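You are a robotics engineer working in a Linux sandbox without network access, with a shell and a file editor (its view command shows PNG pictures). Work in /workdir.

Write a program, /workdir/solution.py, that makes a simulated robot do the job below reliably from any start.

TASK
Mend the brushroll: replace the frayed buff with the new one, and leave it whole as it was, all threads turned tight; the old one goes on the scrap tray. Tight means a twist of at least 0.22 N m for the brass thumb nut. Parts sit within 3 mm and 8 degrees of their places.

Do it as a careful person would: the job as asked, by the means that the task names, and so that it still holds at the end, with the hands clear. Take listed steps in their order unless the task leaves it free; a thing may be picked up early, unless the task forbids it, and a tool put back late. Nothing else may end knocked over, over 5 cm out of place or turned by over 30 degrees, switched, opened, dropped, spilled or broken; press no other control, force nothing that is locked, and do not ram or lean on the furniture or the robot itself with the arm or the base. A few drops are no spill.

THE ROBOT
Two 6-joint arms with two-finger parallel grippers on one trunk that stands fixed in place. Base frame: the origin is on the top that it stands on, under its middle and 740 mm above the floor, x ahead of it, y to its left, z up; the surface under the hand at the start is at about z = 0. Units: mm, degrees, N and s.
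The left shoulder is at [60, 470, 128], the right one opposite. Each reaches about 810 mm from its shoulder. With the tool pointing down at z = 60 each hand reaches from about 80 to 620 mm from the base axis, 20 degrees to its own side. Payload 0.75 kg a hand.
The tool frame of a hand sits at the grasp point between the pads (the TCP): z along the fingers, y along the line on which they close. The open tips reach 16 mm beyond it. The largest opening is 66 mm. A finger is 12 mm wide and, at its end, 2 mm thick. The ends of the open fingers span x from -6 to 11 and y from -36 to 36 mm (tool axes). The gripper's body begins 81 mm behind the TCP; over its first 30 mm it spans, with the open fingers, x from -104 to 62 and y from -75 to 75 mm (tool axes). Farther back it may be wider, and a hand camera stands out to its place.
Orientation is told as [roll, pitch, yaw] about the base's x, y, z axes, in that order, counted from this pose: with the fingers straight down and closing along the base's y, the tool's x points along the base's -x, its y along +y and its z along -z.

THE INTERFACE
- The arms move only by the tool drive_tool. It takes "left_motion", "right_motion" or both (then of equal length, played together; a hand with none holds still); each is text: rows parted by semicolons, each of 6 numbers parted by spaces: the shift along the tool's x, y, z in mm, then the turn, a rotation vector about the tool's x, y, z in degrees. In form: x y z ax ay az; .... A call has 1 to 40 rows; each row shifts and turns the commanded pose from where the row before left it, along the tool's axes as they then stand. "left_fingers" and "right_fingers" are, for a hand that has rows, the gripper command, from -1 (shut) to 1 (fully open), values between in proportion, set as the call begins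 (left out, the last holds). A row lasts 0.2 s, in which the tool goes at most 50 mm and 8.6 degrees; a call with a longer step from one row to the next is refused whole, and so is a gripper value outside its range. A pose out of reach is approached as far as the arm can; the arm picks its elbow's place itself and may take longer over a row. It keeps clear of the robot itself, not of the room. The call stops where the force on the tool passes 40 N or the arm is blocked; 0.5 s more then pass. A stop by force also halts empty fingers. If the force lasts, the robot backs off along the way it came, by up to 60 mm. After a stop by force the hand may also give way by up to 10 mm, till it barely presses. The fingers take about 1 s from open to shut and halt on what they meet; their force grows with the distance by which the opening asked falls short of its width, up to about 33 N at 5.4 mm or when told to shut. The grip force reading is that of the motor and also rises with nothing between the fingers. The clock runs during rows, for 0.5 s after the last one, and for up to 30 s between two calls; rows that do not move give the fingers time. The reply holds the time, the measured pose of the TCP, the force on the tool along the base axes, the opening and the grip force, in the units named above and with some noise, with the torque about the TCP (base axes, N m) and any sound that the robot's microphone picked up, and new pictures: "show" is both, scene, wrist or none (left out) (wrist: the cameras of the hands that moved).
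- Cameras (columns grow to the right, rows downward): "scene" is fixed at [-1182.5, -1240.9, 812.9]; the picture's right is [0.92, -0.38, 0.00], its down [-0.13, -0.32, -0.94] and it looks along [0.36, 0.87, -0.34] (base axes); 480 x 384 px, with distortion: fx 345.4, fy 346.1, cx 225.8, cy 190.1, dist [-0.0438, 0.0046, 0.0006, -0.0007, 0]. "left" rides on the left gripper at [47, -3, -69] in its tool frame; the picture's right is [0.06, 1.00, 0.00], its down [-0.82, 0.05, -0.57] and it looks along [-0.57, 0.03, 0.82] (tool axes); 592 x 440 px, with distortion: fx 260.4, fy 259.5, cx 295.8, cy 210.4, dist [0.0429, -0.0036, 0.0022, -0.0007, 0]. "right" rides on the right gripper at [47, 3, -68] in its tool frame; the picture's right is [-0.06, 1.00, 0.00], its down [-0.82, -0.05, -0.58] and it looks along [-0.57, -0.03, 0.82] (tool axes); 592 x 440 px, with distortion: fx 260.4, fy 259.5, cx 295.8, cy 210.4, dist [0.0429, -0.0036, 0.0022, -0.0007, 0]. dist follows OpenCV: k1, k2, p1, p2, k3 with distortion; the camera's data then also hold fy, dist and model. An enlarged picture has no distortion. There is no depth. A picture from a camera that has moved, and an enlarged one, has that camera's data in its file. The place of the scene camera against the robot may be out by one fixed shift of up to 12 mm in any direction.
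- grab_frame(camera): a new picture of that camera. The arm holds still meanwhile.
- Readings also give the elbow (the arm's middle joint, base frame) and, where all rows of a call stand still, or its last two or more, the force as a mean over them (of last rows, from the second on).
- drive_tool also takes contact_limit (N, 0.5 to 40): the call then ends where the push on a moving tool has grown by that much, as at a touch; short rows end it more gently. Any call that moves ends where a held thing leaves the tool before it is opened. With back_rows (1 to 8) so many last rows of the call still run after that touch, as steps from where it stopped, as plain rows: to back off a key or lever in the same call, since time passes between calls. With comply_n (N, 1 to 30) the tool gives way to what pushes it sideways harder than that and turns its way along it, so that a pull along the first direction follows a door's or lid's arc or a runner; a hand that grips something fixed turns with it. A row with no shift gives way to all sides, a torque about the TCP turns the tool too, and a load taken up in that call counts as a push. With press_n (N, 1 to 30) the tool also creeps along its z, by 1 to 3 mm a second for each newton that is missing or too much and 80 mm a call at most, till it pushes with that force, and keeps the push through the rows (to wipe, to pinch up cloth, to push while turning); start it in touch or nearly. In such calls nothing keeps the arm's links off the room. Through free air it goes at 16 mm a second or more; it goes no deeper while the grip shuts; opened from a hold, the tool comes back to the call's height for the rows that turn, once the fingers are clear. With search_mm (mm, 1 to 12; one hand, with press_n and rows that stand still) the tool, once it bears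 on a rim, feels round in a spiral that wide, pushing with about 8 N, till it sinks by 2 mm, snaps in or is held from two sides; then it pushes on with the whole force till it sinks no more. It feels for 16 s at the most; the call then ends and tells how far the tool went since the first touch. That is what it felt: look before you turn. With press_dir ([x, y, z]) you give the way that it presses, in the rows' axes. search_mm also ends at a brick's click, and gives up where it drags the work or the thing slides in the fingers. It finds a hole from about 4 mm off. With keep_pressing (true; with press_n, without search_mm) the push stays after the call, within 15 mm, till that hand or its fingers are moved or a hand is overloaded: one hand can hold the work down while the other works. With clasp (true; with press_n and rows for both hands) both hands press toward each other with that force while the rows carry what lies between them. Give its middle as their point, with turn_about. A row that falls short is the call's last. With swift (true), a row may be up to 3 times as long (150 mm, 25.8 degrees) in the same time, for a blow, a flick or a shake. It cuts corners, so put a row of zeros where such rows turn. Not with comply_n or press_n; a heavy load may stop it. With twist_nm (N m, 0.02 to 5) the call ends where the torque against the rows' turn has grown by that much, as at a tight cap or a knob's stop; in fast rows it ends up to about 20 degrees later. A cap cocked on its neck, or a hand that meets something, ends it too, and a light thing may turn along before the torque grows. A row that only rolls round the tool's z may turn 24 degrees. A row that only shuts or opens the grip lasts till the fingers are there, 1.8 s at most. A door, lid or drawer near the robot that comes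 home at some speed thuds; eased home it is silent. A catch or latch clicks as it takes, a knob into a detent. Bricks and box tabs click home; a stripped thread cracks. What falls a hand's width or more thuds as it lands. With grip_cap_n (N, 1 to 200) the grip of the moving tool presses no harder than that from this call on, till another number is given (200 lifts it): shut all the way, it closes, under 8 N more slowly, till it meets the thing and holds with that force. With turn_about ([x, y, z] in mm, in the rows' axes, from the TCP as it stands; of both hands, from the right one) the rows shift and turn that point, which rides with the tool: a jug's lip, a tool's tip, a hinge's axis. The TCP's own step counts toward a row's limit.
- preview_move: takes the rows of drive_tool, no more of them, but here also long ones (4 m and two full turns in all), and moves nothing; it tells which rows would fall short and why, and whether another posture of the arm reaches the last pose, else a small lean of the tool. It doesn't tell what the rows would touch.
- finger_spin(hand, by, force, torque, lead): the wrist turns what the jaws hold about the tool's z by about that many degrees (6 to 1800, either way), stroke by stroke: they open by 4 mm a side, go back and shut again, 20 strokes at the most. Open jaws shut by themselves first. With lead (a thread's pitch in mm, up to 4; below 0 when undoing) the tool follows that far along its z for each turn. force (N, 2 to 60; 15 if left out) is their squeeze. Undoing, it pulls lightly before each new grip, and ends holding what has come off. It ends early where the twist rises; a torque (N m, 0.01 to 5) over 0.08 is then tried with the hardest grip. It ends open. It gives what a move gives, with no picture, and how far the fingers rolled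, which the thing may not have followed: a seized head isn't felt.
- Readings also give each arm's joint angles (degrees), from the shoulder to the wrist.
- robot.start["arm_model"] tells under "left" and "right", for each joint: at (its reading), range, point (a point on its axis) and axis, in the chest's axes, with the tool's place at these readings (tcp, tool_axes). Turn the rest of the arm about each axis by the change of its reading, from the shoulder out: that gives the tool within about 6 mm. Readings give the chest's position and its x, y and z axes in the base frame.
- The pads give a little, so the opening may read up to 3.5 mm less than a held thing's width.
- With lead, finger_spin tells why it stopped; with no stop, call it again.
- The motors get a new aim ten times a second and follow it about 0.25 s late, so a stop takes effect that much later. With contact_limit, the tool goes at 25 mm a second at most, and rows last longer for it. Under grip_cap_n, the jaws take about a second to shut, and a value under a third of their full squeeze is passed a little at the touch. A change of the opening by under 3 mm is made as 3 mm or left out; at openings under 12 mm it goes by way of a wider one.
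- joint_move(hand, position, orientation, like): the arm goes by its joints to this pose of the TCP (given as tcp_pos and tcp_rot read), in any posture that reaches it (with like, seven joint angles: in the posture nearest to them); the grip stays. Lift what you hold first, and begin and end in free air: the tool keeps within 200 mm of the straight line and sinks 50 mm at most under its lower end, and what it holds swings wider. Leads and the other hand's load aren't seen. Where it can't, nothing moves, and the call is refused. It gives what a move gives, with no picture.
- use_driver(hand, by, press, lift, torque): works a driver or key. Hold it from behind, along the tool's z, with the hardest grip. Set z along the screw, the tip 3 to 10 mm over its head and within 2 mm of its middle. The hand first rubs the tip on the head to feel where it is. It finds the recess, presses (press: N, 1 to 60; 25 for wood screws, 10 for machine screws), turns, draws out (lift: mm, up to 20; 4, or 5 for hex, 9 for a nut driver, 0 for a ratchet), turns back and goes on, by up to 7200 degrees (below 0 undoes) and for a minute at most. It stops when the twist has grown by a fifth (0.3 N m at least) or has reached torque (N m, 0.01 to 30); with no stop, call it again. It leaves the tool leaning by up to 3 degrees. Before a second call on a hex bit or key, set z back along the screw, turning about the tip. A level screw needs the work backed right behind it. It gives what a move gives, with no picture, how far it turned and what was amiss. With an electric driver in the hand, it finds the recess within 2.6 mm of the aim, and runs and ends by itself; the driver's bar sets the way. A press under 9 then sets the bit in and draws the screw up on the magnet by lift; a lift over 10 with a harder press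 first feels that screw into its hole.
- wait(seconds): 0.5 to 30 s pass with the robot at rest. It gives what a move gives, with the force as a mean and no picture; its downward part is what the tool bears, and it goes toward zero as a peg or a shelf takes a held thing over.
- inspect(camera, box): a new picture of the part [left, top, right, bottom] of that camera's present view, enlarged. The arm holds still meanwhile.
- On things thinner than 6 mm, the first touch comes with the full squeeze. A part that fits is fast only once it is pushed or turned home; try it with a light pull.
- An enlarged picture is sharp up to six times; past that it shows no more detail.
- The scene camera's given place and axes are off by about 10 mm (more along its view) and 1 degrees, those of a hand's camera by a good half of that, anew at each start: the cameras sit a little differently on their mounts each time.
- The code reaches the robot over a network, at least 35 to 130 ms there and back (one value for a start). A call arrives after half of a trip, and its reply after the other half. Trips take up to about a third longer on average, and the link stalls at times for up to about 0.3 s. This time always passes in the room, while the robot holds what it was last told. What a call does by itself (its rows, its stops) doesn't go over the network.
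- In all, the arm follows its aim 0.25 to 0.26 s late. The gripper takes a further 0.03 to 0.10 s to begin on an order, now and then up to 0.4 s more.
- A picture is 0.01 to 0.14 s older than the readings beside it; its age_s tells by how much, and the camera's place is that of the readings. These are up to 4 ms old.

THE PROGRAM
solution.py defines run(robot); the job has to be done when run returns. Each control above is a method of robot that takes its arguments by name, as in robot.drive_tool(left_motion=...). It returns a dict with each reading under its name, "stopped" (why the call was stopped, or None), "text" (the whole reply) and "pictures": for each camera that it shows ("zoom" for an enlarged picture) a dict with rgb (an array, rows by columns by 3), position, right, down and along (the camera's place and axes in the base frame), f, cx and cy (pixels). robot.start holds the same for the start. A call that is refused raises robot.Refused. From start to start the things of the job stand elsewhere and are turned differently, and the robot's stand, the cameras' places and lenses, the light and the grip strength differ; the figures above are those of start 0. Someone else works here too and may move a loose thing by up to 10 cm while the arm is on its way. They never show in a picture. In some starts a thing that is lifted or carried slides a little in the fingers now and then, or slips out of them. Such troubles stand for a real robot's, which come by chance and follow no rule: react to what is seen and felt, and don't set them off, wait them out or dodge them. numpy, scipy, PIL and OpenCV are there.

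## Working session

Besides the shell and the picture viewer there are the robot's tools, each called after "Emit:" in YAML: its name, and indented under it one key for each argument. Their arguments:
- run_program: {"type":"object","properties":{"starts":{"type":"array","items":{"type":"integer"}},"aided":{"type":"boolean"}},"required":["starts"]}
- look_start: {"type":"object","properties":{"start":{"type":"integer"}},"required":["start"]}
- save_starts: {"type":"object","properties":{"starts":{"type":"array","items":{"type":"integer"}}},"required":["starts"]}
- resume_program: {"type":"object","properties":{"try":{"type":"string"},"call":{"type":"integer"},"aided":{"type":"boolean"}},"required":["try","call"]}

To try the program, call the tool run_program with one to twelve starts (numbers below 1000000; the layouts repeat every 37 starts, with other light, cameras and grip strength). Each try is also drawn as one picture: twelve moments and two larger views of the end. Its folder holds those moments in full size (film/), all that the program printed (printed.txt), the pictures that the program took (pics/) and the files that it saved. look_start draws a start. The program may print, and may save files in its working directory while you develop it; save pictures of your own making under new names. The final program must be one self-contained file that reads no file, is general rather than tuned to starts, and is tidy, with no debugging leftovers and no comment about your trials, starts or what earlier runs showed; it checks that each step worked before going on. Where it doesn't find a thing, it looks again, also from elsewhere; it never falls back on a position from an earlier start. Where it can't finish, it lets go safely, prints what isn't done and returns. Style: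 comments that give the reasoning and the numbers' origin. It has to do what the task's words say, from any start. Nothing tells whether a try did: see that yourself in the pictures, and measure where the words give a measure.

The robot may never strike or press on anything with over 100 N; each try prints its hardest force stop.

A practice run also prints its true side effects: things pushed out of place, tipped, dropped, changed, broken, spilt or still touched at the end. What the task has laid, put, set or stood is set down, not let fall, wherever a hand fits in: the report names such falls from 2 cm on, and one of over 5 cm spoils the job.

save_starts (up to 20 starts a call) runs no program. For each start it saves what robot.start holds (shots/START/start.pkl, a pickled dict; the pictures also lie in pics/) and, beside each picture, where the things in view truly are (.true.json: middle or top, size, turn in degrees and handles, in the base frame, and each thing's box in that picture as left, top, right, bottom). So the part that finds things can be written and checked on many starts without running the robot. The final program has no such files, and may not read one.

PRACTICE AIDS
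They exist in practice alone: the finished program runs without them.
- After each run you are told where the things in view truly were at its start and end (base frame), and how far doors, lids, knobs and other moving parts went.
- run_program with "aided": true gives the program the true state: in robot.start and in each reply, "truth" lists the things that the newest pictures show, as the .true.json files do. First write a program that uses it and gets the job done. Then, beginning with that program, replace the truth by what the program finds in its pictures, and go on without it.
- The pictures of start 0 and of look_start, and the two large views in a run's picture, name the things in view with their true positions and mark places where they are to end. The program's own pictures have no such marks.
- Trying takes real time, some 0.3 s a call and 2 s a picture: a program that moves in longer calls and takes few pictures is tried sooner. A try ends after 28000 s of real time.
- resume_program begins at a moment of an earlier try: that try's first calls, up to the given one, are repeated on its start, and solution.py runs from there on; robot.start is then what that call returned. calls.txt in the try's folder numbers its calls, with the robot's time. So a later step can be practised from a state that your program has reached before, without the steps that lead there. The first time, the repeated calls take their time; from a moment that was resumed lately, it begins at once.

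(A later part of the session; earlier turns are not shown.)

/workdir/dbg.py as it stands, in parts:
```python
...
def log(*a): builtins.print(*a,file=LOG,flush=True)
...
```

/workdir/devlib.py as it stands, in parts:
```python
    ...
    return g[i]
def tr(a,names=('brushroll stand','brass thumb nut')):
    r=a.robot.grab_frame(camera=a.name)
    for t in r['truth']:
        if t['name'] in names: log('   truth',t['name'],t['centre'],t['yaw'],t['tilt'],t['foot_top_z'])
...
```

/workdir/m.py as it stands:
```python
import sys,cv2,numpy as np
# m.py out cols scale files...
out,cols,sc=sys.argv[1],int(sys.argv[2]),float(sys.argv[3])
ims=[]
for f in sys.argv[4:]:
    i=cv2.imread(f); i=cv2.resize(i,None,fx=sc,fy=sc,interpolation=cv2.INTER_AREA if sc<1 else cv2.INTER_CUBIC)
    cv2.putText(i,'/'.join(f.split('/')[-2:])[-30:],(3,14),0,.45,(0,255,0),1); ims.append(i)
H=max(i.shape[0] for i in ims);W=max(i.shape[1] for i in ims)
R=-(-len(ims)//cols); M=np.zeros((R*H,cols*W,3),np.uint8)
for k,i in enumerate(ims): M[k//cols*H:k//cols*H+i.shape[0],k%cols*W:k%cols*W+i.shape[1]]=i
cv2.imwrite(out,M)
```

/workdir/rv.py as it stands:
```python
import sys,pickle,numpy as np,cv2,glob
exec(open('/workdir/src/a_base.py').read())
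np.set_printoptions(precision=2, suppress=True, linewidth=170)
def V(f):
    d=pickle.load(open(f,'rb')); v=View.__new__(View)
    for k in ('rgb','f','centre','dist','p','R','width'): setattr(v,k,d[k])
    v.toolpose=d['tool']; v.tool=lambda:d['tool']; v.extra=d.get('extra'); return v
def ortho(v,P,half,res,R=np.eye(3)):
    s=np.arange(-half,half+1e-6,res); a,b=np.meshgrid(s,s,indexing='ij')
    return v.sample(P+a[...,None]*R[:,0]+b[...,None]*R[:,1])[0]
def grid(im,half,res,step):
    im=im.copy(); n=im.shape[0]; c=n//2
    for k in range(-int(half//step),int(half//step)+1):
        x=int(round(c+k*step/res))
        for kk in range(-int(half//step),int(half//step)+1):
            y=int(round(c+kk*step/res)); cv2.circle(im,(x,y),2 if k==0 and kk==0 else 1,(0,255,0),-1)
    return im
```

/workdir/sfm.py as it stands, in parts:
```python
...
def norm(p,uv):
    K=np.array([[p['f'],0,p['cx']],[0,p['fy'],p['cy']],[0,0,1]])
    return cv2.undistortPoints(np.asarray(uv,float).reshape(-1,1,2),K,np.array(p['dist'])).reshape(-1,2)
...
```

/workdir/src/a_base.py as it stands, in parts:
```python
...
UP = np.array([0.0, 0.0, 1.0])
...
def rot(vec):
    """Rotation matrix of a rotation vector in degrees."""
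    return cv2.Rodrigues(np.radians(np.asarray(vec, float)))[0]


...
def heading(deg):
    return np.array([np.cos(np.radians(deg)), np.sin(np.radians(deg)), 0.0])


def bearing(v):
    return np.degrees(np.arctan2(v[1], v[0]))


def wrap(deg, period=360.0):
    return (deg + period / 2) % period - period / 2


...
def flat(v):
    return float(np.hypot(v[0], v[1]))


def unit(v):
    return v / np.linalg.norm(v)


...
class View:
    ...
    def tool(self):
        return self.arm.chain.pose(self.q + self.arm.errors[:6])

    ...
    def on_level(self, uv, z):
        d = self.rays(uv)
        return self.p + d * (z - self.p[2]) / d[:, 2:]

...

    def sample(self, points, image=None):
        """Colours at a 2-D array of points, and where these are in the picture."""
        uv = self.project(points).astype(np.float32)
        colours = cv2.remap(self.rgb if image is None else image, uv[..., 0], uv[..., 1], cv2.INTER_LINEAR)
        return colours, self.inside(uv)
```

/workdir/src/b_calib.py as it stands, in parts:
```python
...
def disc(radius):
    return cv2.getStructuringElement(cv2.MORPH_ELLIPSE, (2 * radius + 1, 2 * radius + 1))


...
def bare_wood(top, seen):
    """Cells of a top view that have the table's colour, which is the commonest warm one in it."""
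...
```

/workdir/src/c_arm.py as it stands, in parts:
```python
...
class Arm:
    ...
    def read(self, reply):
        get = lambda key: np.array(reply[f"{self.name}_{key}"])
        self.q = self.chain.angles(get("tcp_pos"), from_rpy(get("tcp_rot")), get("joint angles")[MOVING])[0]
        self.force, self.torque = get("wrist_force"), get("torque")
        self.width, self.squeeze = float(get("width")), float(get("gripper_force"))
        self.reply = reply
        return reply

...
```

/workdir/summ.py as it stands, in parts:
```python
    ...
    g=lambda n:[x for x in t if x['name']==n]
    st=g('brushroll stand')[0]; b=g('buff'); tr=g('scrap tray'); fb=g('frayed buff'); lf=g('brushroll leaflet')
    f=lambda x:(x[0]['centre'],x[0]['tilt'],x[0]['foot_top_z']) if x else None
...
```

View /workdir/m1.png

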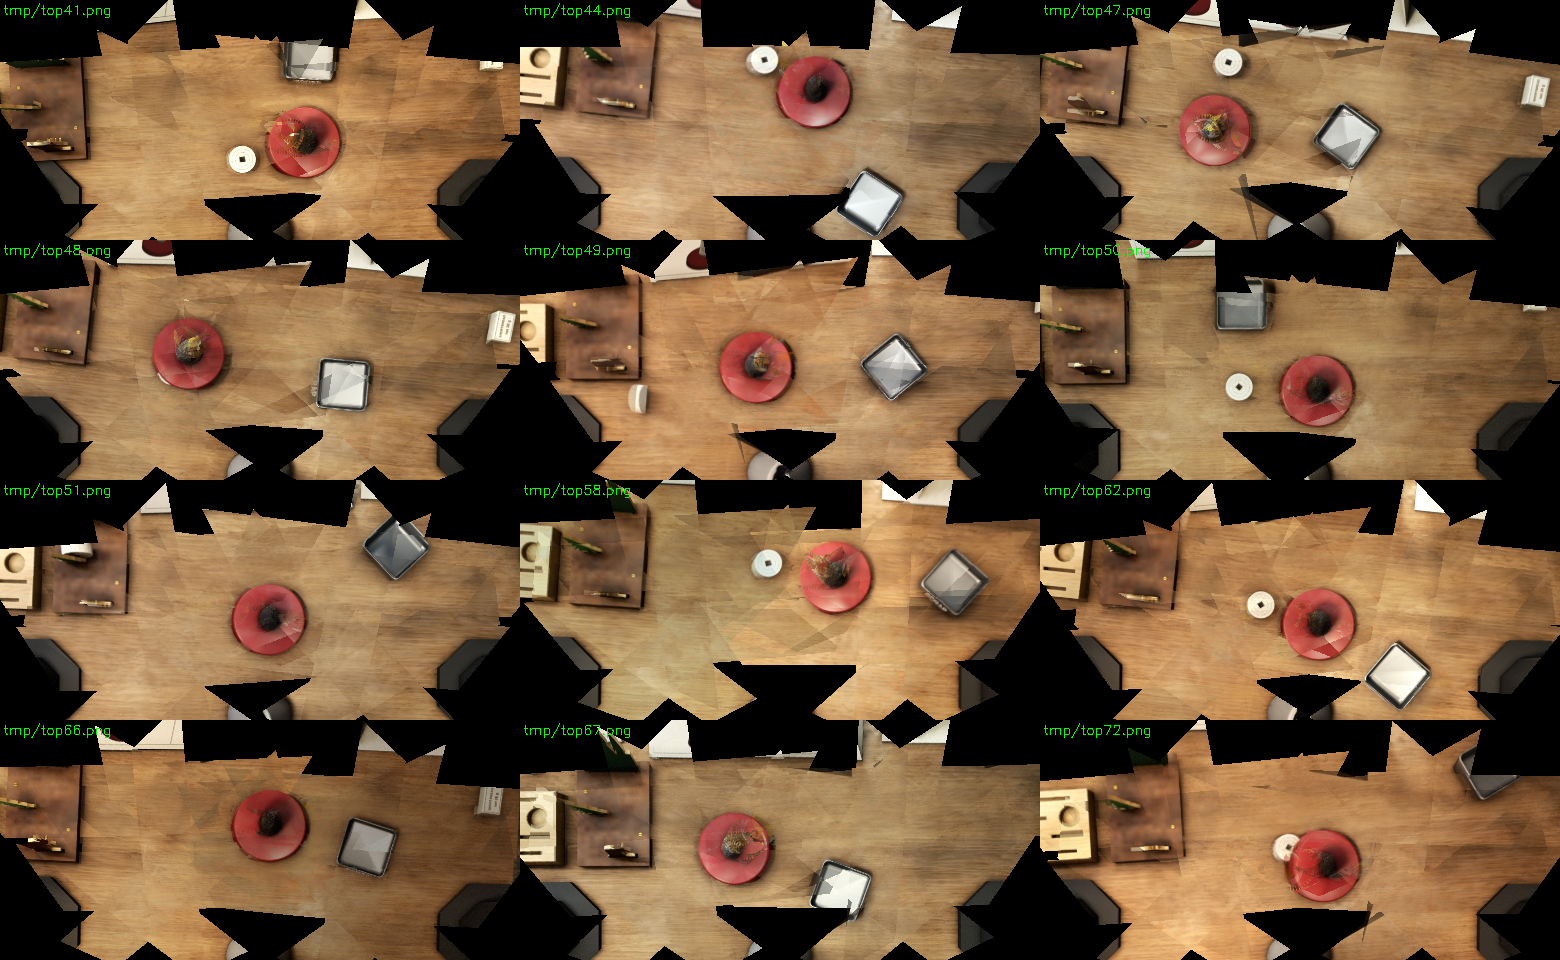

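```bash
cd /workdir && python m.py m1.png 6 0.42 runs/013_start{41,44,47,48,49,50,51,58,62,66,67,72}/z_stand185.png runs/013_start{41,44,47,48,49,50,51,58,62,66,67,72}/z_buff170.png
```

```text
[ WARN:0@0.147] global loadsave.cpp:275 findDecoder imread_('runs/013_start51/z_buff170.png'): can't open/read file: check file path/integrity
Traceback (most recent call last):
  File "/workdir/m.py", line 6, in <module>
    i=cv2.imread(f); i=cv2.resize(i,None,fx=sc,fy=sc,interpolation=cv2.INTER_AREA if sc<1 else cv2.INTER_CUBIC)
                       ~~~~~~~~~~^^^^^^^^^^^^^^^^^^^^^^^^^^^^^^^^^^^^^^^^^^^^^^^^^^^^^^^^^^^^^^^^^^^^^^^^^^^^^^
cv2.error: OpenCV(4.12.0) /io/opencv/modules/imgproc/src/resize.cpp:4208: error: (-215:Assertion failed) !ssize.empty() in function 'resize'
```

View /workdir/m1.png

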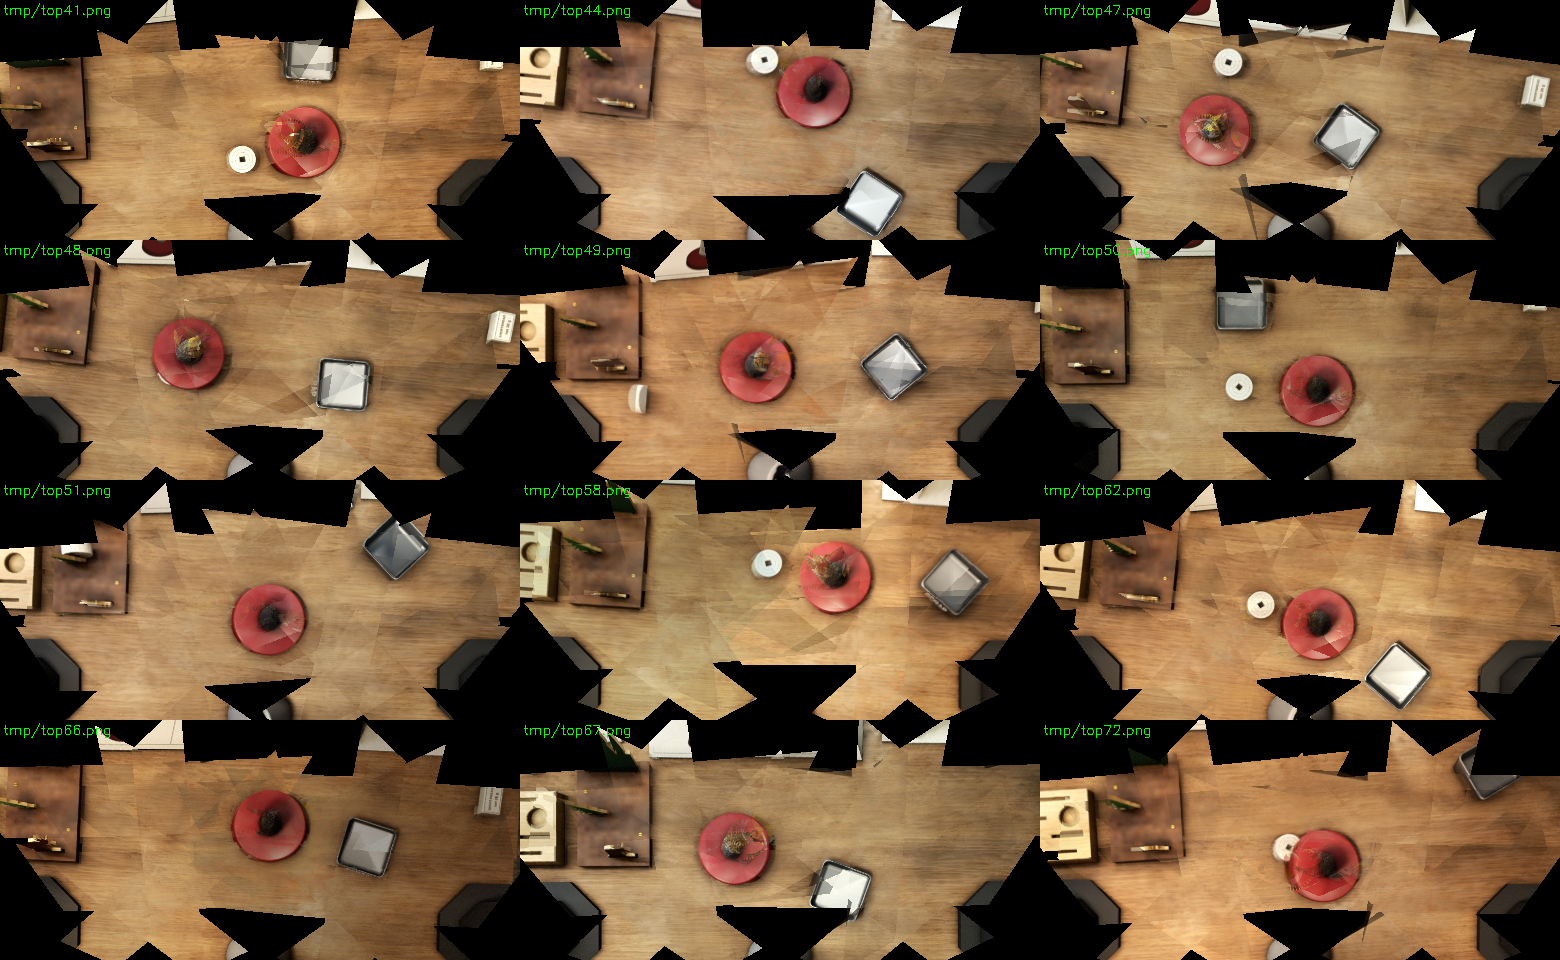

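```bash
cd /workdir && python m.py m2.png 6 0.40 runs/013_start*/z_stand185.png $(ls runs/013_start*/z_buff170.png runs/013_start*/z_buff200.png | sort)
```

```text
(no output)
```

View /workdir/m2.png

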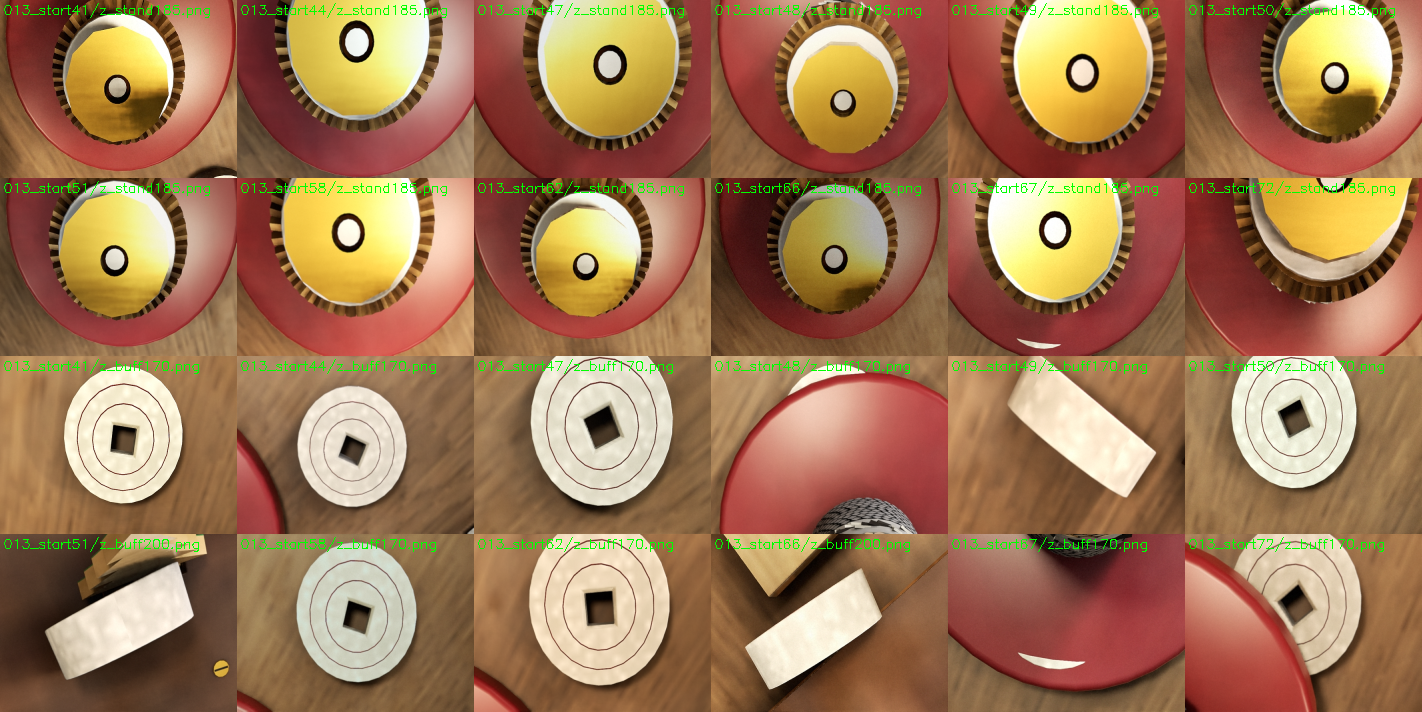

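```bash
cd /workdir && cat > src/d_vision.py <<'EOF'


# ---------------------------------------------------------------- the parts, and their poses in close pictures

class Part:
    """A round part. rims and seams are the radii of the edges and of the thin dark lines on its top face."""

    def __init__(self, name, seat, height, width, rims, seams=()):
        self.name, self.seat, self.height, self.width, self.rims, self.seams = name, seat, height, width, rims, seams
        self.top = seat + height


# Sizes in mm as measured on the brushroll; seat is the height of a part's underside on the spindle.
NUT = Part("thumb nut", 115, 19, 33, (4.2, 16.6))
FLANGE = Part("flange", 103, 12, 41, (20.5,))
RING = Part("tan ring", 85, 18, 53, (9.0, 12.3, 21.0))
OLD = Part("frayed buff", 67, 18, 48, (24.0,), (11.0, 17.0))
NEW = Part("new buff", 67, 18, 48, (24.0,), (11.0, 17.0))
TIP = Part("spindle's tip", 130, 0, 6, (3.0,))


class Face:
    """A round face as seen: centre, normal, the share of its outlines that was found, and a side of its square hole."""

    def __init__(self, centre, normal, share=1.0, side=None):
        self.centre, self.normal, self.share, self.side = centre, normal, share, side

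    def moved(self, p, R):
        return Face(p + R @ self.centre, R @ self.normal, self.share, R @ self.side)

    def tilt(self):
        return np.degrees(np.arctan2(flat(self.normal), abs(self.normal[2])))


def plane_axes(normal):
    u = unit(np.cross(np.eye(3)[abs(normal).argmin()], normal))
    return np.array([u, np.cross(normal, u)])


def rectified(view, centre, normal, half, cell):
    """The picture as seen square on to a plane: colours (root scale, evening out the grain), validity, points."""
    steps = np.arange(-round(half / cell), round(half / cell) + 1) * cell
    points = centre + np.stack(np.meshgrid(steps, steps, indexing="ij"), -1) @ plane_axes(normal)
    pixels = cell * view.f[0] / np.linalg.norm(centre - view.p)
    colours, seen = view.sample(points, cv2.GaussianBlur(np.sqrt(view.rgb.astype(np.float32) + 4), (0, 0), max(0.5 * pixels, 0.8)))
    return colours, seen, points


def edge_field(colours, seen, faint=0.12):
    """Edge directions as complex numbers of twice the angle, of size 1 at clear edges whatever the contrast."""
    a, b = np.gradient(cv2.GaussianBlur(colours, (0, 0), 0.8), axis=(0, 1))
    energy = (a * a + b * b).mean(-1)
    field = np.dstack([(a * a - b * b).mean(-1), (2 * a * b).mean(-1), energy])
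    field = cv2.GaussianBlur(field * cv2.erode(seen.astype(np.uint8), disc(4))[..., None], (0, 0), 1.0)
    return (field[..., 0] + 1j * field[..., 1]) / (field[..., 2] + faint ** 2)


def correlate(field, kernel):
    return sum(cv2.filter2D(part(field).astype(np.float32), -1, part(kernel).astype(np.float32), borderType=cv2.BORDER_CONSTANT)
               for part in (np.real, np.imag))


def circle_kernel(radii, cell):
    """Correlated with an edge field, this gives 1 at the centre of perfect circles."""
    n = int(max(radii) / cell) + 3
    z = np.add.outer(np.arange(-n, n + 1), 1j * np.arange(-n, n + 1))
    weight = sum(np.exp(-0.5 * (abs(z) - r / cell) ** 2) / np.sqrt(r) for r in radii)
    return weight / weight.sum() * np.exp(2j * np.angle(z))


def outline_points(view, image, part, centre, normal, reach):
    """Rays to the strongest edge (or darkest line) across each of the part's circles, with their radii."""
    angles = np.radians(np.arange(0, 360, 5))
    spokes = np.c_[np.cos(angles), np.sin(angles)] @ plane_axes(normal)
    steps = np.arange(-reach - 0.3, reach + 0.31, 0.05)
    rays, radii = [], []
    for radius in part.rims + part.seams:
        points = centre + spokes[:, None] * (radius + steps)[:, None]
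        colours, seen = view.sample(points, image)
        before, after = colours[:, :-12] - colours[:, 6:-6], colours[:, 12:] - colours[:, 6:-6]
        strength = (before + after).mean(-1) if radius in part.seams else np.linalg.norm(colours[:, 9:-3] - colours[:, 3:-9], axis=-1)
        best = strength.argmax(1)
        good = seen.all(1) & (best > 0) & (best < strength.shape[1] - 1) & (strength.max(1) > 0.25)
        rays.append(points[good, best[good] + 6] - view.p)
        radii.append(np.full(good.sum(), radius))
    return np.concatenate(rays), np.concatenate(radii)


def fit_face(view, part, centre, normal, depth, tilt):
    """Fit the circles to the picture; depth (mm) and tilt (degrees) say how unsure the given plane is."""
    image = cv2.GaussianBlur(np.sqrt(view.rgb.astype(np.float32) + 4), (0, 0), 1.0)
    axes, sight = plane_axes(normal), unit(centre - view.p)

    def pose(x):
        return centre + x[:2] @ axes + x[2] * sight, rot(x[3:] @ axes) @ normal

    def misses(x):
        c, n = pose(x)
        return np.linalg.norm(view.p + rays * ((c - view.p) @ n / (rays @ n))[:, None] - c, axis=1) - radii

    x = np.zeros(5)
    for reach in (1.6, 1.0, 0.7):
        rays, radii = outline_points(view, image, part, *pose(x), reach * min(1, part.width / 12))
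        if len(rays) < 12:
            return Face(centre, normal, 0.0)
        x = least_squares(lambda x: np.r_[misses(x), 0.4 * x[2:] / [depth, tilt, tilt]], x, loss="soft_l1", f_scale=0.15).x
    return Face(*pose(x), (abs(misses(x)) < 0.45).sum() / (72 * len(part.rims + part.seams)))


def square_side(view, face, inner=3.5, outer=8.3):
    """Direction of a side of the square hole: the commonest edge direction, taken modulo 90 degrees, round the centre."""
    colours, seen, points = rectified(view, face.centre, face.normal, outer + 1, 0.1)
    distance = np.linalg.norm(points - face.centre, axis=-1)
    edges = edge_field(colours, seen, 0.2)[(distance > inner) & (distance < outer)]
    angles = np.arange(0, 90, 0.25)
    votes = np.exp(-0.5 * (wrap(np.degrees(np.angle(edges))[:, None] / 2 - angles, 90) / 4) ** 2).T @ abs(edges)
    return heading(angles[votes.argmax()])[:2] @ plane_axes(face.normal)


def find_face(view, part, centre, normal=UP, reach=12.0, depth=3.0, tilt=3.0):
    """The part's top face within reach mm of where it is expected, or None."""
    radii, cell = part.rims + part.seams, 0.2 if part is TIP else 0.4
    best = (-1.0, None)
    for shift in np.arange(-(depth // 3), depth // 3 + 1) * 3:
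        colours, seen, points = rectified(view, centre + shift * normal, normal, reach + max(radii) + 2, cell)
        score = correlate(edge_field(colours, seen), circle_kernel(radii, cell))
        score[np.linalg.norm(points - centre - shift * normal, axis=-1) > reach] = -1
        best = max(best, (score.max(), points.reshape(-1, 3)[score.argmax()]), key=lambda found: found[0])
    face = fit_face(view, part, best[1], normal, depth, tilt)
    face.score = best[0]
    face.side = square_side(view, face)
    return face
EOF
cat > t2.py <<'EOF'
from rv import *
import time
exec(open('src/b_calib.py').read()); exec(open('src/d_vision.py').read())
def radial(v,f,rmax=28):
    a=np.radians(np.arange(0,360,2)); sp=np.c_[np.cos(a),np.sin(a)]@plane_axes(f.normal); r=np.arange(2,rmax,.05)
    c,_=v.sample(f.centre+sp[:,None]*r[:,None],np.sqrt(v.rgb.astype(np.float32)))
    g=np.median(np.linalg.norm(c[:,4:]-c[:,:-4],axis=-1),0); r=r[2:-2]
    from scipy.signal import find_peaks
    k,_=find_peaks(g,prominence=.25); return [(round(float(r[i]),2),round(float(g[i]),1)) for i in k]
def mid(v,z): return v.on_level([[296,222]],z)[0]
def show(tag,v,part,c,n=UP,**k):
    t=time.time(); f=find_face(v,part,c,n,**k); print(tag,f.centre,'tilt %.1f share %.2f score %.2f yaw %.1f t %.1f'%(f.tilt(),f.share,f.score,wrap(bearing(f.side),90),time.time()-t),radial(v,f)); return f
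if __name__=='__main__':
  d='runs/010_start1/'
  k=dict(reach=25,depth=.01,tilt=.01)
  for n,p,z in (('t_nut',NUT,19),('t_flange',FLANGE,12),('top_flange',FLANGE,115),('t_tan',RING,18),('top_tan',RING,103),('top_old',OLD,85),('barez1',TIP,130),('barez2',TIP,130),('top_old',TIP,130)):
    v=V(d+n+'.pkl'); show(n,v,p,mid(v,z),**k)
  for f in sorted(glob.glob('runs/013*/z_buff[18][07]*.pkl')):
    v=V(f); show(f[9:-4],v,NEW,mid(v,18),**k)
  for f in sorted(glob.glob('runs/013*/z_stand*.pkl')):
    v=V(f); show(f[9:-4],v,NUT,mid(v,134),**k)
EOF
python t2.py
```

```text
t_nut [ 135.11 -128.51   19.  ] tilt 0.0 share 0.99 score 0.95 yaw 41.0 t 0.3 [(4.25, 9.9), (16.6, 4.3)]
t_flange [ 134.72 -217.15   12.  ] tilt 0.0 share 0.93 score 0.98 yaw -16.7 t 0.2 [(5.35, 0.7), (6.65, 2.2), (20.85, 6.0)]
top_flange [233.24  -9.99 115.  ] tilt 0.0 share 1.00 score 0.94 yaw -17.2 t 0.2 [(4.05, 3.0), (5.3, 1.8), (5.45, 2.2), (5.7, 1.8), (6.6, 2.1), (20.8, 6.9)]
t_tan [ 145.81 -318.05   18.  ] tilt 0.0 share 0.34 score 0.64 yaw -17.7 t 0.2 [(5.7, 0.9), (6.7, 1.2), (9.05, 4.5), (13.45, 4.5), (22.4, 3.5), (26.85, 0.5)]
top_tan [232.62 -10.57 103.  ] tilt 0.0 share 0.25 score 0.53 yaw -17.0 t 0.2 [(3.0, 0.9), (5.95, 0.6), (8.2, 1.2), (23.25, 0.4), (26.55, 0.6)]
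top_old [237.    -9.29  85.  ] tilt 0.0 share 0.27 score 0.55 yaw -16.7 t 0.2 [(3.3, 0.5)]
barez1 [234.3  -15.66 130.  ] tilt 0.0 share 1.00 score 0.97 yaw -11.3 t 0.2 [(3.0, 9.1)]
barez2 [234.25 -15.59 130.  ] tilt 0.0 share 1.00 score 0.97 yaw 12.5 t 0.2 [(3.0, 9.8)]
top_old [233.21 -10.09 130.  ] tilt 0.0 share 1.00 score 0.97 yaw -17.2 t 0.3 [(3.0, 8.9)]
start41/z_buff170 [160.37  30.1   18.  ] tilt 0.0 share 0.29 score 0.66 yaw 8.3 t 0.2 []
start44/z_buff170 [359.6   25.98  18.  ] tilt 0.0 share 0.30 score 0.62 yaw 14.8 t 0.2 []
start47/z_buff170 [356.66 138.52  18.  ] tilt 0.0 share 0.26 score 0.62 yaw -20.0 t 0.2 [(2.75, 0.6)]
start48/z_buff170 [207.97 180.39  18.  ] tilt 0.0 share 0.12 score 0.19 yaw -21.0 t 0.2 []
start49/z_buff170 [171.89 272.43  18.  ] tilt 0.0 share 0.15 score 0.13 yaw 4.8 t 0.2 []
start49/z_buff80 [151.39 244.97  18.  ] tilt 0.0 share 0.06 score 0.10 yaw -9.0 t 0.2 []
start50/z_buff170 [186.96 117.28  18.  ] tilt 0.0 share 0.26 score 0.63 yaw -41.7 t 0.2 []
start50/z_buff80 [188.42 118.02  18.  ] tilt 0.0 share 0.21 score 0.57 yaw -40.7 t 0.2 []
start58/z_buff170 [312.49  19.44  18.  ] tilt 0.0 share 0.28 score 0.63 yaw 15.3 t 0.2 []
start62/z_buff170 [231.61  73.26  18.  ] tilt 0.0 share 0.29 score 0.64 yaw 30.8 t 0.2 []
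start67/z_buff170 [234.83  43.9   18.  ] tilt 0.0 share 0.12 score 0.16 yaw 35.0 t 0.2 []
start72/z_buff170 [228.56  20.93  18.  ] tilt 0.0 share 0.22 score 0.50 yaw -31.2 t 0.2 [(3.4, 0.5)]
start41/z_stand185 [193.96 -89.66 134.  ] tilt 0.0 share 0.88 score 0.84 yaw -24.2 t 0.2 [(3.45, 1.7), (4.3, 14.1), (16.55, 2.2), (19.85, 0.5)]
start44/z_stand185 [296.02 -69.43 134.  ] tilt 0.0 share 0.43 score 0.71 yaw 33.3 t 0.2 [(3.0, 1.2), (4.05, 0.6), (19.65, 0.3)]
start47/z_stand185 [218.39 169.45 134.  ] tilt 0.0 share 0.65 score 0.76 yaw 42.5 t 0.2 [(2.7, 0.6), (3.3, 2.0), (3.5, 2.1), (4.05, 3.0), (4.4, 1.8), (16.5, 0.9)]
start48/z_stand185 [255.07 139.25 134.  ] tilt 0.0 share 0.82 score 0.87 yaw -3.5 t 0.2 [(2.95, 0.9), (4.4, 8.0), (16.8, 1.9)]
start49/z_stand185 [224.99  47.09 134.  ] tilt 0.0 share 0.76 score 0.81 yaw -41.7 t 0.2 [(2.75, 4.5), (3.1, 4.1), (4.2, 10.7), (16.45, 1.5)]
start50/z_stand185 [175.32 -36.02 134.  ] tilt 0.0 share 0.89 score 0.79 yaw -19.2 t 0.2 [(2.7, 3.2), (3.15, 3.0), (4.15, 12.2), (16.4, 1.4), (18.6, 0.9)]
start51/z_stand185 [200.72 -18.49 134.  ] tilt 0.0 share 0.88 score 0.78 yaw -32.8 t 0.2 [(3.25, 1.4), (4.2, 14.5), (16.35, 1.6), (19.25, 0.4)]
start58/z_stand185 [ 285.15 -110.64  134.  ] tilt 0.0 share 0.42 score 0.73 yaw 44.3 t 0.2 [(3.0, 1.3), (4.0, 0.7)]
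start62/z_stand185 [190.42 -37.7  134.  ] tilt 0.0 share 0.82 score 0.79 yaw -34.5 t 0.2 [(4.25, 11.7), (16.65, 1.7)]
start66/z_stand185 [267.9  -20.76 134.  ] tilt 0.0 share 0.76 score 0.79 yaw -44.3 t 0.2 [(3.4, 1.9), (4.25, 10.9), (4.35, 10.8), (16.7, 1.2)]
start67/z_stand185 [219.92  92.98 134.  ] tilt 0.0 share 0.40 score 0.73 yaw 18.3 t 0.2 [(3.0, 1.5), (17.95, 0.4)]
start72/z_stand185 [177.85 -63.39 134.  ] tilt 0.0 share 0.17 score 0.37 yaw 29.8 t 0.2 []
```

```bash
cd /workdir && cat > t3.py <<'EOF'
from t2 import *
k=dict(reach=25,depth=.01,tilt=.01)
for f,z in [('runs/010_start1/top_old.pkl',85)]+[(f'runs/013_start{s}.pkl',18) for s in ('41/z_buff170','44/z_buff170','50/z_buff80','58/z_buff170','62/z_buff170')]:
    v=V(f); fs=[(find_face(v,Part('',0,0,48,(r,)),mid(v,z),**k),r) for r in np.arange(22,27.1,.5)]
    fa,r=max(fs,key=lambda x:x[0].score); print(f,r,fa.score,radial(v,fa))
EOF
python t3.py
```

```text
runs/010_start1/top_old.pkl 27.0 0.83118594 [(7.0, 0.7), (13.75, 4.3), (14.1, 4.3), (20.7, 4.5), (21.1, 4.5), (27.0, 3.5)]
runs/013_start41/z_buff170.pkl 27.0 0.9810686 [(5.5, 1.8), (13.7, 11.9), (14.1, 11.3), (20.65, 11.3), (21.0, 11.1), (26.85, 8.7)]
runs/013_start44/z_buff170.pkl 27.0 0.9854687 [(5.55, 1.7), (6.7, 0.7), (13.75, 3.7), (14.15, 3.6), (20.75, 3.3), (21.15, 3.3), (27.1, 4.5)]
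runs/013_start50/z_buff80.pkl 26.5 0.66928643 [(5.4, 1.2), (13.8, 7.9), (14.2, 2.5), (20.75, 6.8), (26.65, 1.7)]
runs/013_start58/z_buff170.pkl 27.0 0.9807916 [(3.15, 0.6), (5.5, 2.1), (13.75, 4.9), (14.1, 4.8), (20.7, 4.7), (21.05, 4.5), (26.95, 4.7)]
runs/013_start62/z_buff170.pkl 27.0 0.7784414 [(5.5, 2.4), (13.7, 6.7), (13.9, 7.1), (20.8, 6.9), (26.9, 5.6)]
```

```bash
cd /workdir && sed -i 's/(4.2, 16.6)/(4.25, 16.6)/; s/(20.5,)/(20.8,)/; s/(9.0, 12.3, 21.0)/(9.05, 13.4, 22.35)/; s/(24.0,), (11.0, 17.0)/(26.85,), (13.9, 20.85)/' src/d_vision.py && cat > t4.py <<'EOF'
from rv import *
for s in [41,44,47,48,49,50,51,58,62,66,67,72]:
  o=[]
  for a in (0,7):
    vs=[V(f'runs/013_start{s}/sv{k:02d}.pkl') for k in range(a,a+7)]
    im=np.median([v.rgb.astype(np.float32).mean(-1) for v in vs],0); v=vs[1]
    big=cv2.resize(im,None,fx=4,fy=4,interpolation=cv2.INTER_CUBIC)
    th=0.5*(np.median(im[100:140,200:400])+np.percentile(im[200:260,100:200],30))
    m=big<th; m[:4*130]=0; m[4*200:]=0
    pts=[]
    for sg,sl in ((1,slice(4*150,4*290)),(-1,slice(4*300,4*450))):
        yx=np.argwhere(m[:,sl]); yx[:,1]+=sl.start; k=(sg*yx[:,1]-yx[:,0]).argmax(); pts.append((yx[k,::-1]+.5)/4-.5)
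    p,R=v.toolpose; c=R.T@(v.p-p); d=v.rays(pts)@R; d/=d[:,2:]
    t=v.width/abs(d[0,1]-d[1,1]); P=c+t*d
    o+=[P.mean(0),round(P[0,0]-P[1,0],1)]
  print(s,*o)
EOF
python t4.py; for s in 41 50 66; do sed -n 2,3p runs/013_start$s/log.txt; done
```

```text
41 [-20.07  23.2   64.58] -3.5 [-12.11 -19.71 101.31] -16.3
44 [14.82  0.05 13.92] -11.4 [ 1.29  6.07 30.07] -1.6
47 [-255.38   -0.54  711.31] 24.5 [ 8.56  0.39 14.75] 0.8
48 [ 8.34 -0.45 14.56] -1.0 [11.47  1.94 18.54] 9.0
49 [ 8.04  0.52 15.54] -0.1 [ 1.36  4.53 25.66] -2.3
50 [-25.3   23.42  75.58] -13.3 [ 6.5   2.08 20.95] 1.6
51 [15.82  2.91  8.5 ] -8.5 [ 2.84  6.66 37.02] 9.9
58 [ 7.74 -2.37 21.15] -3.1 [10.57  2.41 18.59] 7.5
62 [-18.08 -20.83  63.23] 13.0 [11.72 -0.78 14.44] 5.3
66 [ 0.47  6.65 29.67] -4.8 [-9.4  14.36 48.66] -3.0
67 [-20.64 -15.54  60.97] 15.8 [ 8.75  0.3  14.98] 0.3
72 [-20.43 -21.62  68.51] 10.7 [ 4.9   4.01 24.96] -0.2
[-0.4  -0.31  0.47  1.58 -1.19 -0.42  1.9   0.2   6.48  0.11 -0.02  0.01]
[-0.26 -0.09 -0.09  0.24  0.14  1.69  2.05 -0.06  4.51 -0.21  0.12  0.1 ]
[ 0.63 -0.4   0.35 -2.38  1.86 -3.73  1.72 -0.06 -8.59  0.15 -0.    0.2 ]
[-0.06 -0.36 -0.39  1.07  1.9   2.37  0.51  4.56 -1.72 -0.14 -0.1   0.01]
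[ 1.42  0.13  0.06 -1.8  -1.6  -0.34 -5.75  0.67  6.   -0.27 -0.01  0.01]
[-1.19 -0.07 -0.21  0.99  2.81  0.07  1.72 -5.43  4.77 -0.03 -0.06  0.15]
```

```bash
cd /workdir && python - <<'EOF'
import re
s=open('src/a_base.py').read()
s=s.replace('''    def sample(self, points, image=None):''','''    def past_fingers(self, points):
        """Which points no finger hides: those short of the tips (tool x 11, z 16), and those between the jaws."""
        p, R = self.tool()
        eye, sight = (self.p - p) @ R, (points - self.p) @ R
        short = sight[..., 0] * (18 - eye[2]) > sight[..., 2] * (13 - eye[0])
        return short | (abs(eye[1] + sight[..., 1] * (eye[0] + 18) / np.maximum(-sight[..., 0], 1e-6)) < self.width / 2 - 2)

    def sample(self, points, image=None):''')
open('src/a_base.py','w').write(s)
EOF
cat > src/e_table.py <<'EOF'


# ---------------------------------------------------------------- what lies where on the table

CELL = 2.0
BASE_RADIUS, BASE_HEIGHT = 72.0, 20.0    # the stand's red foot
TRAY_SIZE = 100.0


def share_in(mask, kernel):
    return cv2.filter2D(mask.astype(np.float32), -1, (kernel / kernel.sum()).astype(np.float32), borderType=cv2.BORDER_CONSTANT)


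def band(inner, outer, yaw=None):
    """Kernel of the cells between two circles or, with a yaw, two squares (half sizes in mm)."""
    steps = np.arange(-45, 46) * CELL
    z = np.add.outer(steps, 1j * steps)
    if yaw is not None:
        z = z * np.exp(-1j * np.radians(yaw))
    size = abs(z) if yaw is None else np.maximum(abs(z.real), abs(z.imag))
    return (size >= inner) & (size <= outer)


class Table:
    """The median of many views, laid on the level of the parts' tops.

    Colours are taken relative to the wood's in each view, which cancels the light and the camera's cast."""

    def __init__(self, views, level=18.0):
        x, y = np.meshgrid(np.arange(-100, 540, CELL), np.arange(-700, 900, CELL), indexing="ij")
        self.points = np.stack([x, y, np.full_like(x, level)], -1)
        layers = np.full((len(views), *x.shape, 3), np.inf, np.float32)
        for layer, view in zip(layers, views):
            top, seen = view.sample(self.points, cv2.GaussianBlur(view.rgb, (0, 0), 0.8))
            seen &= view.past_fingers(self.points) & (np.linalg.norm(self.points - view.p, axis=-1) < 1.9 * view.p[2])
            wood = bare_wood(top, seen)
            if wood.sum() > 500:
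                layer[seen] = np.log((top[seen] + 6.0) / (np.median(top[wood], 0) + 6.0))
        count = np.isfinite(layers[..., 0]).sum(0)
        middle = np.take_along_axis(np.sort(layers, 0), (count // 2)[None, ..., None], 0)[0]
        # The trunk and the two arms' feet stand on the table too.
        self.seen = (count > 0) & (np.hypot(x, y) > 75) & (np.hypot(x - 50, abs(y) - 470) > 125)
        self.colour = colour = np.where(self.seen[..., None], middle, 0)
        self.light = colour.mean(-1)
        redder, yellower = colour[..., 0] - colour[..., 1], colour[..., 1] - colour[..., 2]
        self.red = (redder - yellower > 0.45) & (redder > 0.1)
        self.grey = (redder < -0.1) & (yellower < -0.12)
        self.white = self.grey & (self.light > 0.2)
        self.wood = self.seen & (abs(redder) < 0.14) & (abs(yellower) < 0.18) & (abs(self.light + 0.2) < 0.65)

    def distance_to(self, p):
        return np.linalg.norm((self.points - p)[..., :2], axis=-1)

    def peaks(self, score, least, most=1):
        """The places of the best scores, at least 50 mm apart."""
        found = []
        while len(found) < most and score.max() > least:
            found.append(self.points.reshape(-1, 3)[score.argmax()])
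            score = np.where(self.distance_to(found[-1]) < 50, -np.inf, score)
        return found

    def stands(self):
        self.score = share_in(self.red, band(36, BASE_RADIUS)) - share_in(self.red, band(BASE_RADIUS + 2, BASE_RADIUS + 14))  #D
        return self.peaks(share_in(self.red, band(36, BASE_RADIUS)) - share_in(self.red, band(BASE_RADIUS + 2, BASE_RADIUS + 14)), 0.45)

    def trays(self):
        """A grey square with no wood in it, but wood round it."""
        half, metal = TRAY_SIZE / 2, 0.5 * self.grey + 0.5 * (self.seen & ~self.wood & ~self.red)
        score = np.max([share_in(metal, band(0, half, yaw)) - share_in(metal + 0.5 * ~self.seen, band(half + 3, half + 13, yaw))
                        for yaw in range(0, 90, 10)], 0)
        self.score = score  #D
        return self.peaks(score, 0.55)

    def blobs(self, mask, radius, least, most):
        """Patches of about a part's size."""
        score = share_in(mask, band(0, radius - 2)) - share_in(mask, band(radius + 5, radius + 15))
        self.score = score  #D
        return self.peaks(score, least, most)
EOF
cat > t5.py <<'EOF'
from rv import *
import time
for n in ('b_calib','d_vision','e_table'): exec(open(f'src/{n}.py').read())
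for s in [41,44,47,48,49,50,51,58,62,66,67,72]:
    vs=[V(f) for f in sorted(glob.glob(f'runs/013_start{s}/sv*.pkl'))]
    t=time.time(); T=Table(vs); t=time.time()-t
    def pk(n): return [(p[:2].astype(int).tolist(),round(float(T.score[T.distance_to(p)<1][0]),2)) for p in T.peaks(T.score,0,n)]
    T.stands(); a=pk(2); T.trays(); b=pk(2); T.blobs(T.white,27,0,1); c=pk(3)
    print(s,'%.1f'%t,a,b,c)
    m=np.zeros(T.colour.shape,np.uint8); m[T.seen]=(0,0,120); m[T.wood]=(120,80,30); m[T.red]=(255,0,0); m[T.grey]=128; m[T.white]=255
    cv2.imwrite(f'/tmp/top{s}.png',m[::-1,::-1,::-1][20:-30,170:-60])
EOF
python t5.py; python m.py m1.png 3 .8 $(for s in 41 44 47 48 49 50 51 58 62 66 67 72; do echo /tmp/top$s.png; done)
```

```text
41 1.1 [([194, -88], 0.91), ([536, 104], 0.2)] [([370, -98], 0.72), ([488, 168], 0.67)] [([158, 34], 0.94), ([370, -464], 0.92), ([482, 494], 0.66)]
44 1.0 [([294, -70], 0.92), ([480, -2], 0.23)] [([72, -182], 0.71), ([486, -272], 0.66)] [([358, 32], 0.94), ([318, -566], 0.83), ([520, 330], 0.71)]
47 1.0 [([218, 170], 0.74), ([476, -26], 0.19)] [([206, -94], 0.89), ([488, 290], 0.69)] [([352, 142], 0.94), ([296, -470], 0.91), ([514, 432], 0.8)]
48 0.9 [([252, 142], 0.93), ([486, 46], 0.19)] [([190, -166], 0.89), ([486, 282], 0.66)] [([306, -484], 0.93), ([514, 420], 0.82), ([282, 558], 0.65)]
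49 1.0 [([224, 48], 0.84), ([486, -2], 0.17)] [([224, -228], 0.98), ([492, -228], 0.69)] [([164, 282], 0.84), ([364, -538], 0.83), ([412, 536], 0.73)]
50 0.9 [([178, -32], 0.88), ([522, -16], 0.18)] [([352, 116], 0.96), ([494, 456], 0.73)] [([184, 122], 0.95), ([370, -474], 0.88), ([468, 446], 0.66)]
51 0.9 [([200, -18], 0.89), ([482, -28], 0.22)] [([348, -274], 0.93), ([488, -252], 0.71)] [([346, -554], 0.84), ([356, 386], 0.73), ([428, 516], 0.66)]
58 1.0 [([284, -112], 0.89), ([270, -190], 0.17)] [([274, -350], 0.76), ([498, -84], 0.74)] [([312, 26], 0.95), ([332, -552], 0.9), ([510, 358], 0.75)]
62 0.9 [([190, -36], 0.87), ([522, -52], 0.18)] [([86, -196], 0.95), ([488, -154], 0.75)] [([228, 76], 0.95), ([294, -574], 0.77), ([452, 490], 0.68)]
66 1.0 [([266, -20], 0.85), ([484, 34], 0.29)] [([224, -214], 0.98), ([466, 4], 0.56)] [([320, -460], 0.9), ([502, 466], 0.68), ([514, 258], 0.61)]
67 0.9 [([222, 90], 0.83), ([458, -6], 0.25)] [([490, 366], 0.78), ([486, -250], 0.76)] [([352, -558], 0.81), ([464, 514], 0.79), ([222, 472], 0.68)]
72 0.9 [([186, -48], 0.92), ([190, 2], 0.13)] [([386, -384], 0.87), ([498, 222], 0.66)] [([224, 28], 0.8), ([408, -560], 0.74), ([468, 502], 0.7)]
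```

View /workdir/m1.png

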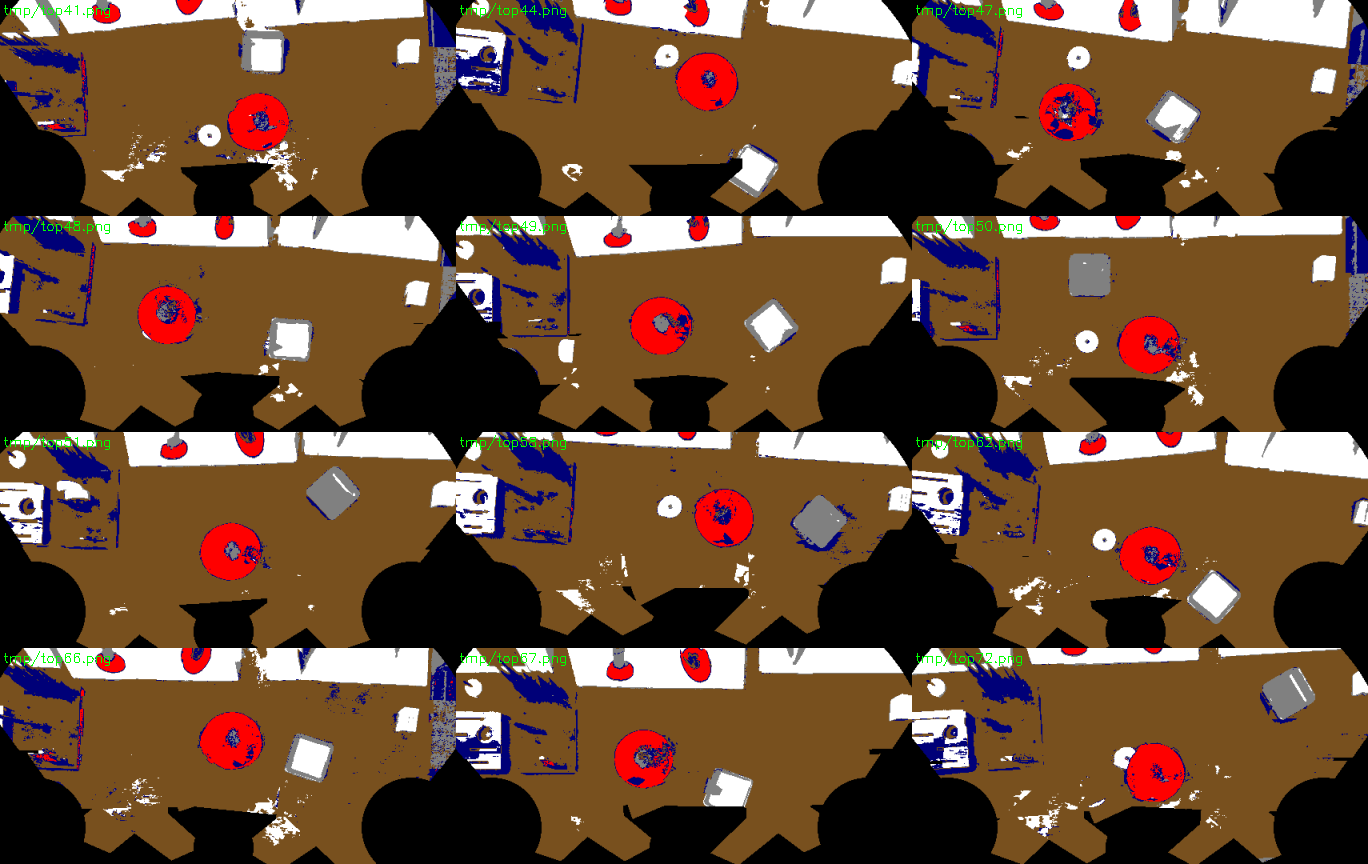

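```bash
cd /workdir && python - <<'EOF'
s=open('src/e_table.py').read()
s=s.replace("(count // 2)[None, ..., None]","(np.maximum(count - 1, 0) // 2)[None, ..., None]")
s=s.replace('''        self.red = (redder - yellower > 0.45) & (redder > 0.1)
        self.grey = (redder < -0.1) & (yellower < -0.12)
''','''        red, grey = (redder - yellower > 0.45) & (redder > 0.1), (redder < -0.1) & (yellower < -0.12)
        # The leaflets stand in a row at the far side: a white band wider than anything else, and all behind it.
        wide = cv2.morphologyEx(share_in(grey, np.ones((3, 91))), cv2.MORPH_DILATE, np.ones((7, 99))) > 0.85
        self.paper = np.maximum.accumulate(wide & (x > 360), 0) | (x > 520)
        self.red, self.grey = red & ~self.paper, grey & ~self.paper
''')
s=s.replace('''        half, metal = TRAY_SIZE / 2, 0.5 * self.grey + 0.5 * (self.seen & ~self.wood & ~self.red)
        score = np.max([share_in(metal, band(0, half, yaw)) - share_in(metal + 0.5 * ~self.seen, band(half + 3, half + 13, yaw))
''','''        metal = np.where(self.seen & ~self.paper, 0.7 * self.grey + 0.3 * (~self.wood & ~self.red), 0.4)
        half = TRAY_SIZE / 2
        score = np.max([share_in(metal, band(half - 16, half, yaw)) - share_in(metal, band(half + 3, half + 13, yaw))
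''')
open('src/e_table.py','w').write(s)
EOF
python t5.py
```

```text
41 1.2 [([194, -88], 0.9), ([192, -18], 0.15)] [([372, -98], 0.74), ([350, -438], 0.26)] [([158, 34], 0.94), ([370, -466], 0.87), ([348, -94], 0.53)]
44 0.9 [([294, -70], 0.89), ([242, -18], 0.16)] [([72, -180], 0.74), ([114, -208], 0.28)] [([316, -568], 0.88), ([358, 34], 0.87), ([100, -180], 0.54)]
47 1.0 [([218, 170], 0.83), ([140, 166], 0.18)] [([208, -96], 0.88), ([468, 430], 0.27)] [([352, 142], 0.94), ([296, -472], 0.92), ([504, 426], 0.66)]
48 1.0 [([250, 142], 0.94), ([182, 122], 0.15)] [([190, -166], 0.88), ([336, 582], 0.35)] [([306, -484], 0.94), ([506, 416], 0.66), ([282, 558], 0.65)]
49 1.0 [([224, 46], 0.82), ([156, 50], 0.18)] [([226, -228], 0.96), ([502, 388], 0.4)] [([364, -538], 0.84), ([412, 536], 0.73), ([474, 526], 0.72)]
50 1.0 [([176, -34], 0.86), ([138, 24], 0.15)] [([352, 116], 0.9), ([494, 454], 0.51)] [([184, 120], 0.95), ([370, -474], 0.92), ([468, 446], 0.66)]
51 1.0 [([200, -18], 0.9), ([190, 54], 0.14)] [([346, -276], 0.91), ([296, 506], 0.39)] [([346, -554], 0.82), ([428, 516], 0.66), ([244, 480], 0.62)]
58 1.0 [([284, -110], 0.92), ([254, -38], 0.14)] [([276, -350], 0.83), ([318, 516], 0.37)] [([312, 26], 0.94), ([330, -552], 0.91), ([268, 486], 0.52)]
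62 1.1 [([190, -36], 0.88), ([156, 32], 0.14)] [([86, -196], 0.96), ([124, -230], 0.27)] [([228, 76], 0.94), ([294, -574], 0.77), ([500, 324], 0.73)]
66 1.0 [([266, -20], 0.88), ([256, 52], 0.14)] [([224, -214], 0.96), ([240, -166], 0.27)] [([320, -462], 0.89), ([244, -206], 0.51), ([200, -230], 0.45)]
67 0.9 [([220, 90], 0.86), ([306, 96], 0.14)] [([140, -120], 0.68), ([490, 366], 0.44)] [([352, -560], 0.83), ([464, 514], 0.79), ([150, -146], 0.74)]
72 1.0 [([188, -48], 0.91), ([252, -80], 0.14)] [([386, -384], 0.84), ([438, 496], 0.44)] [([224, 28], 0.79), ([408, -560], 0.74), ([468, 502], 0.7)]
```

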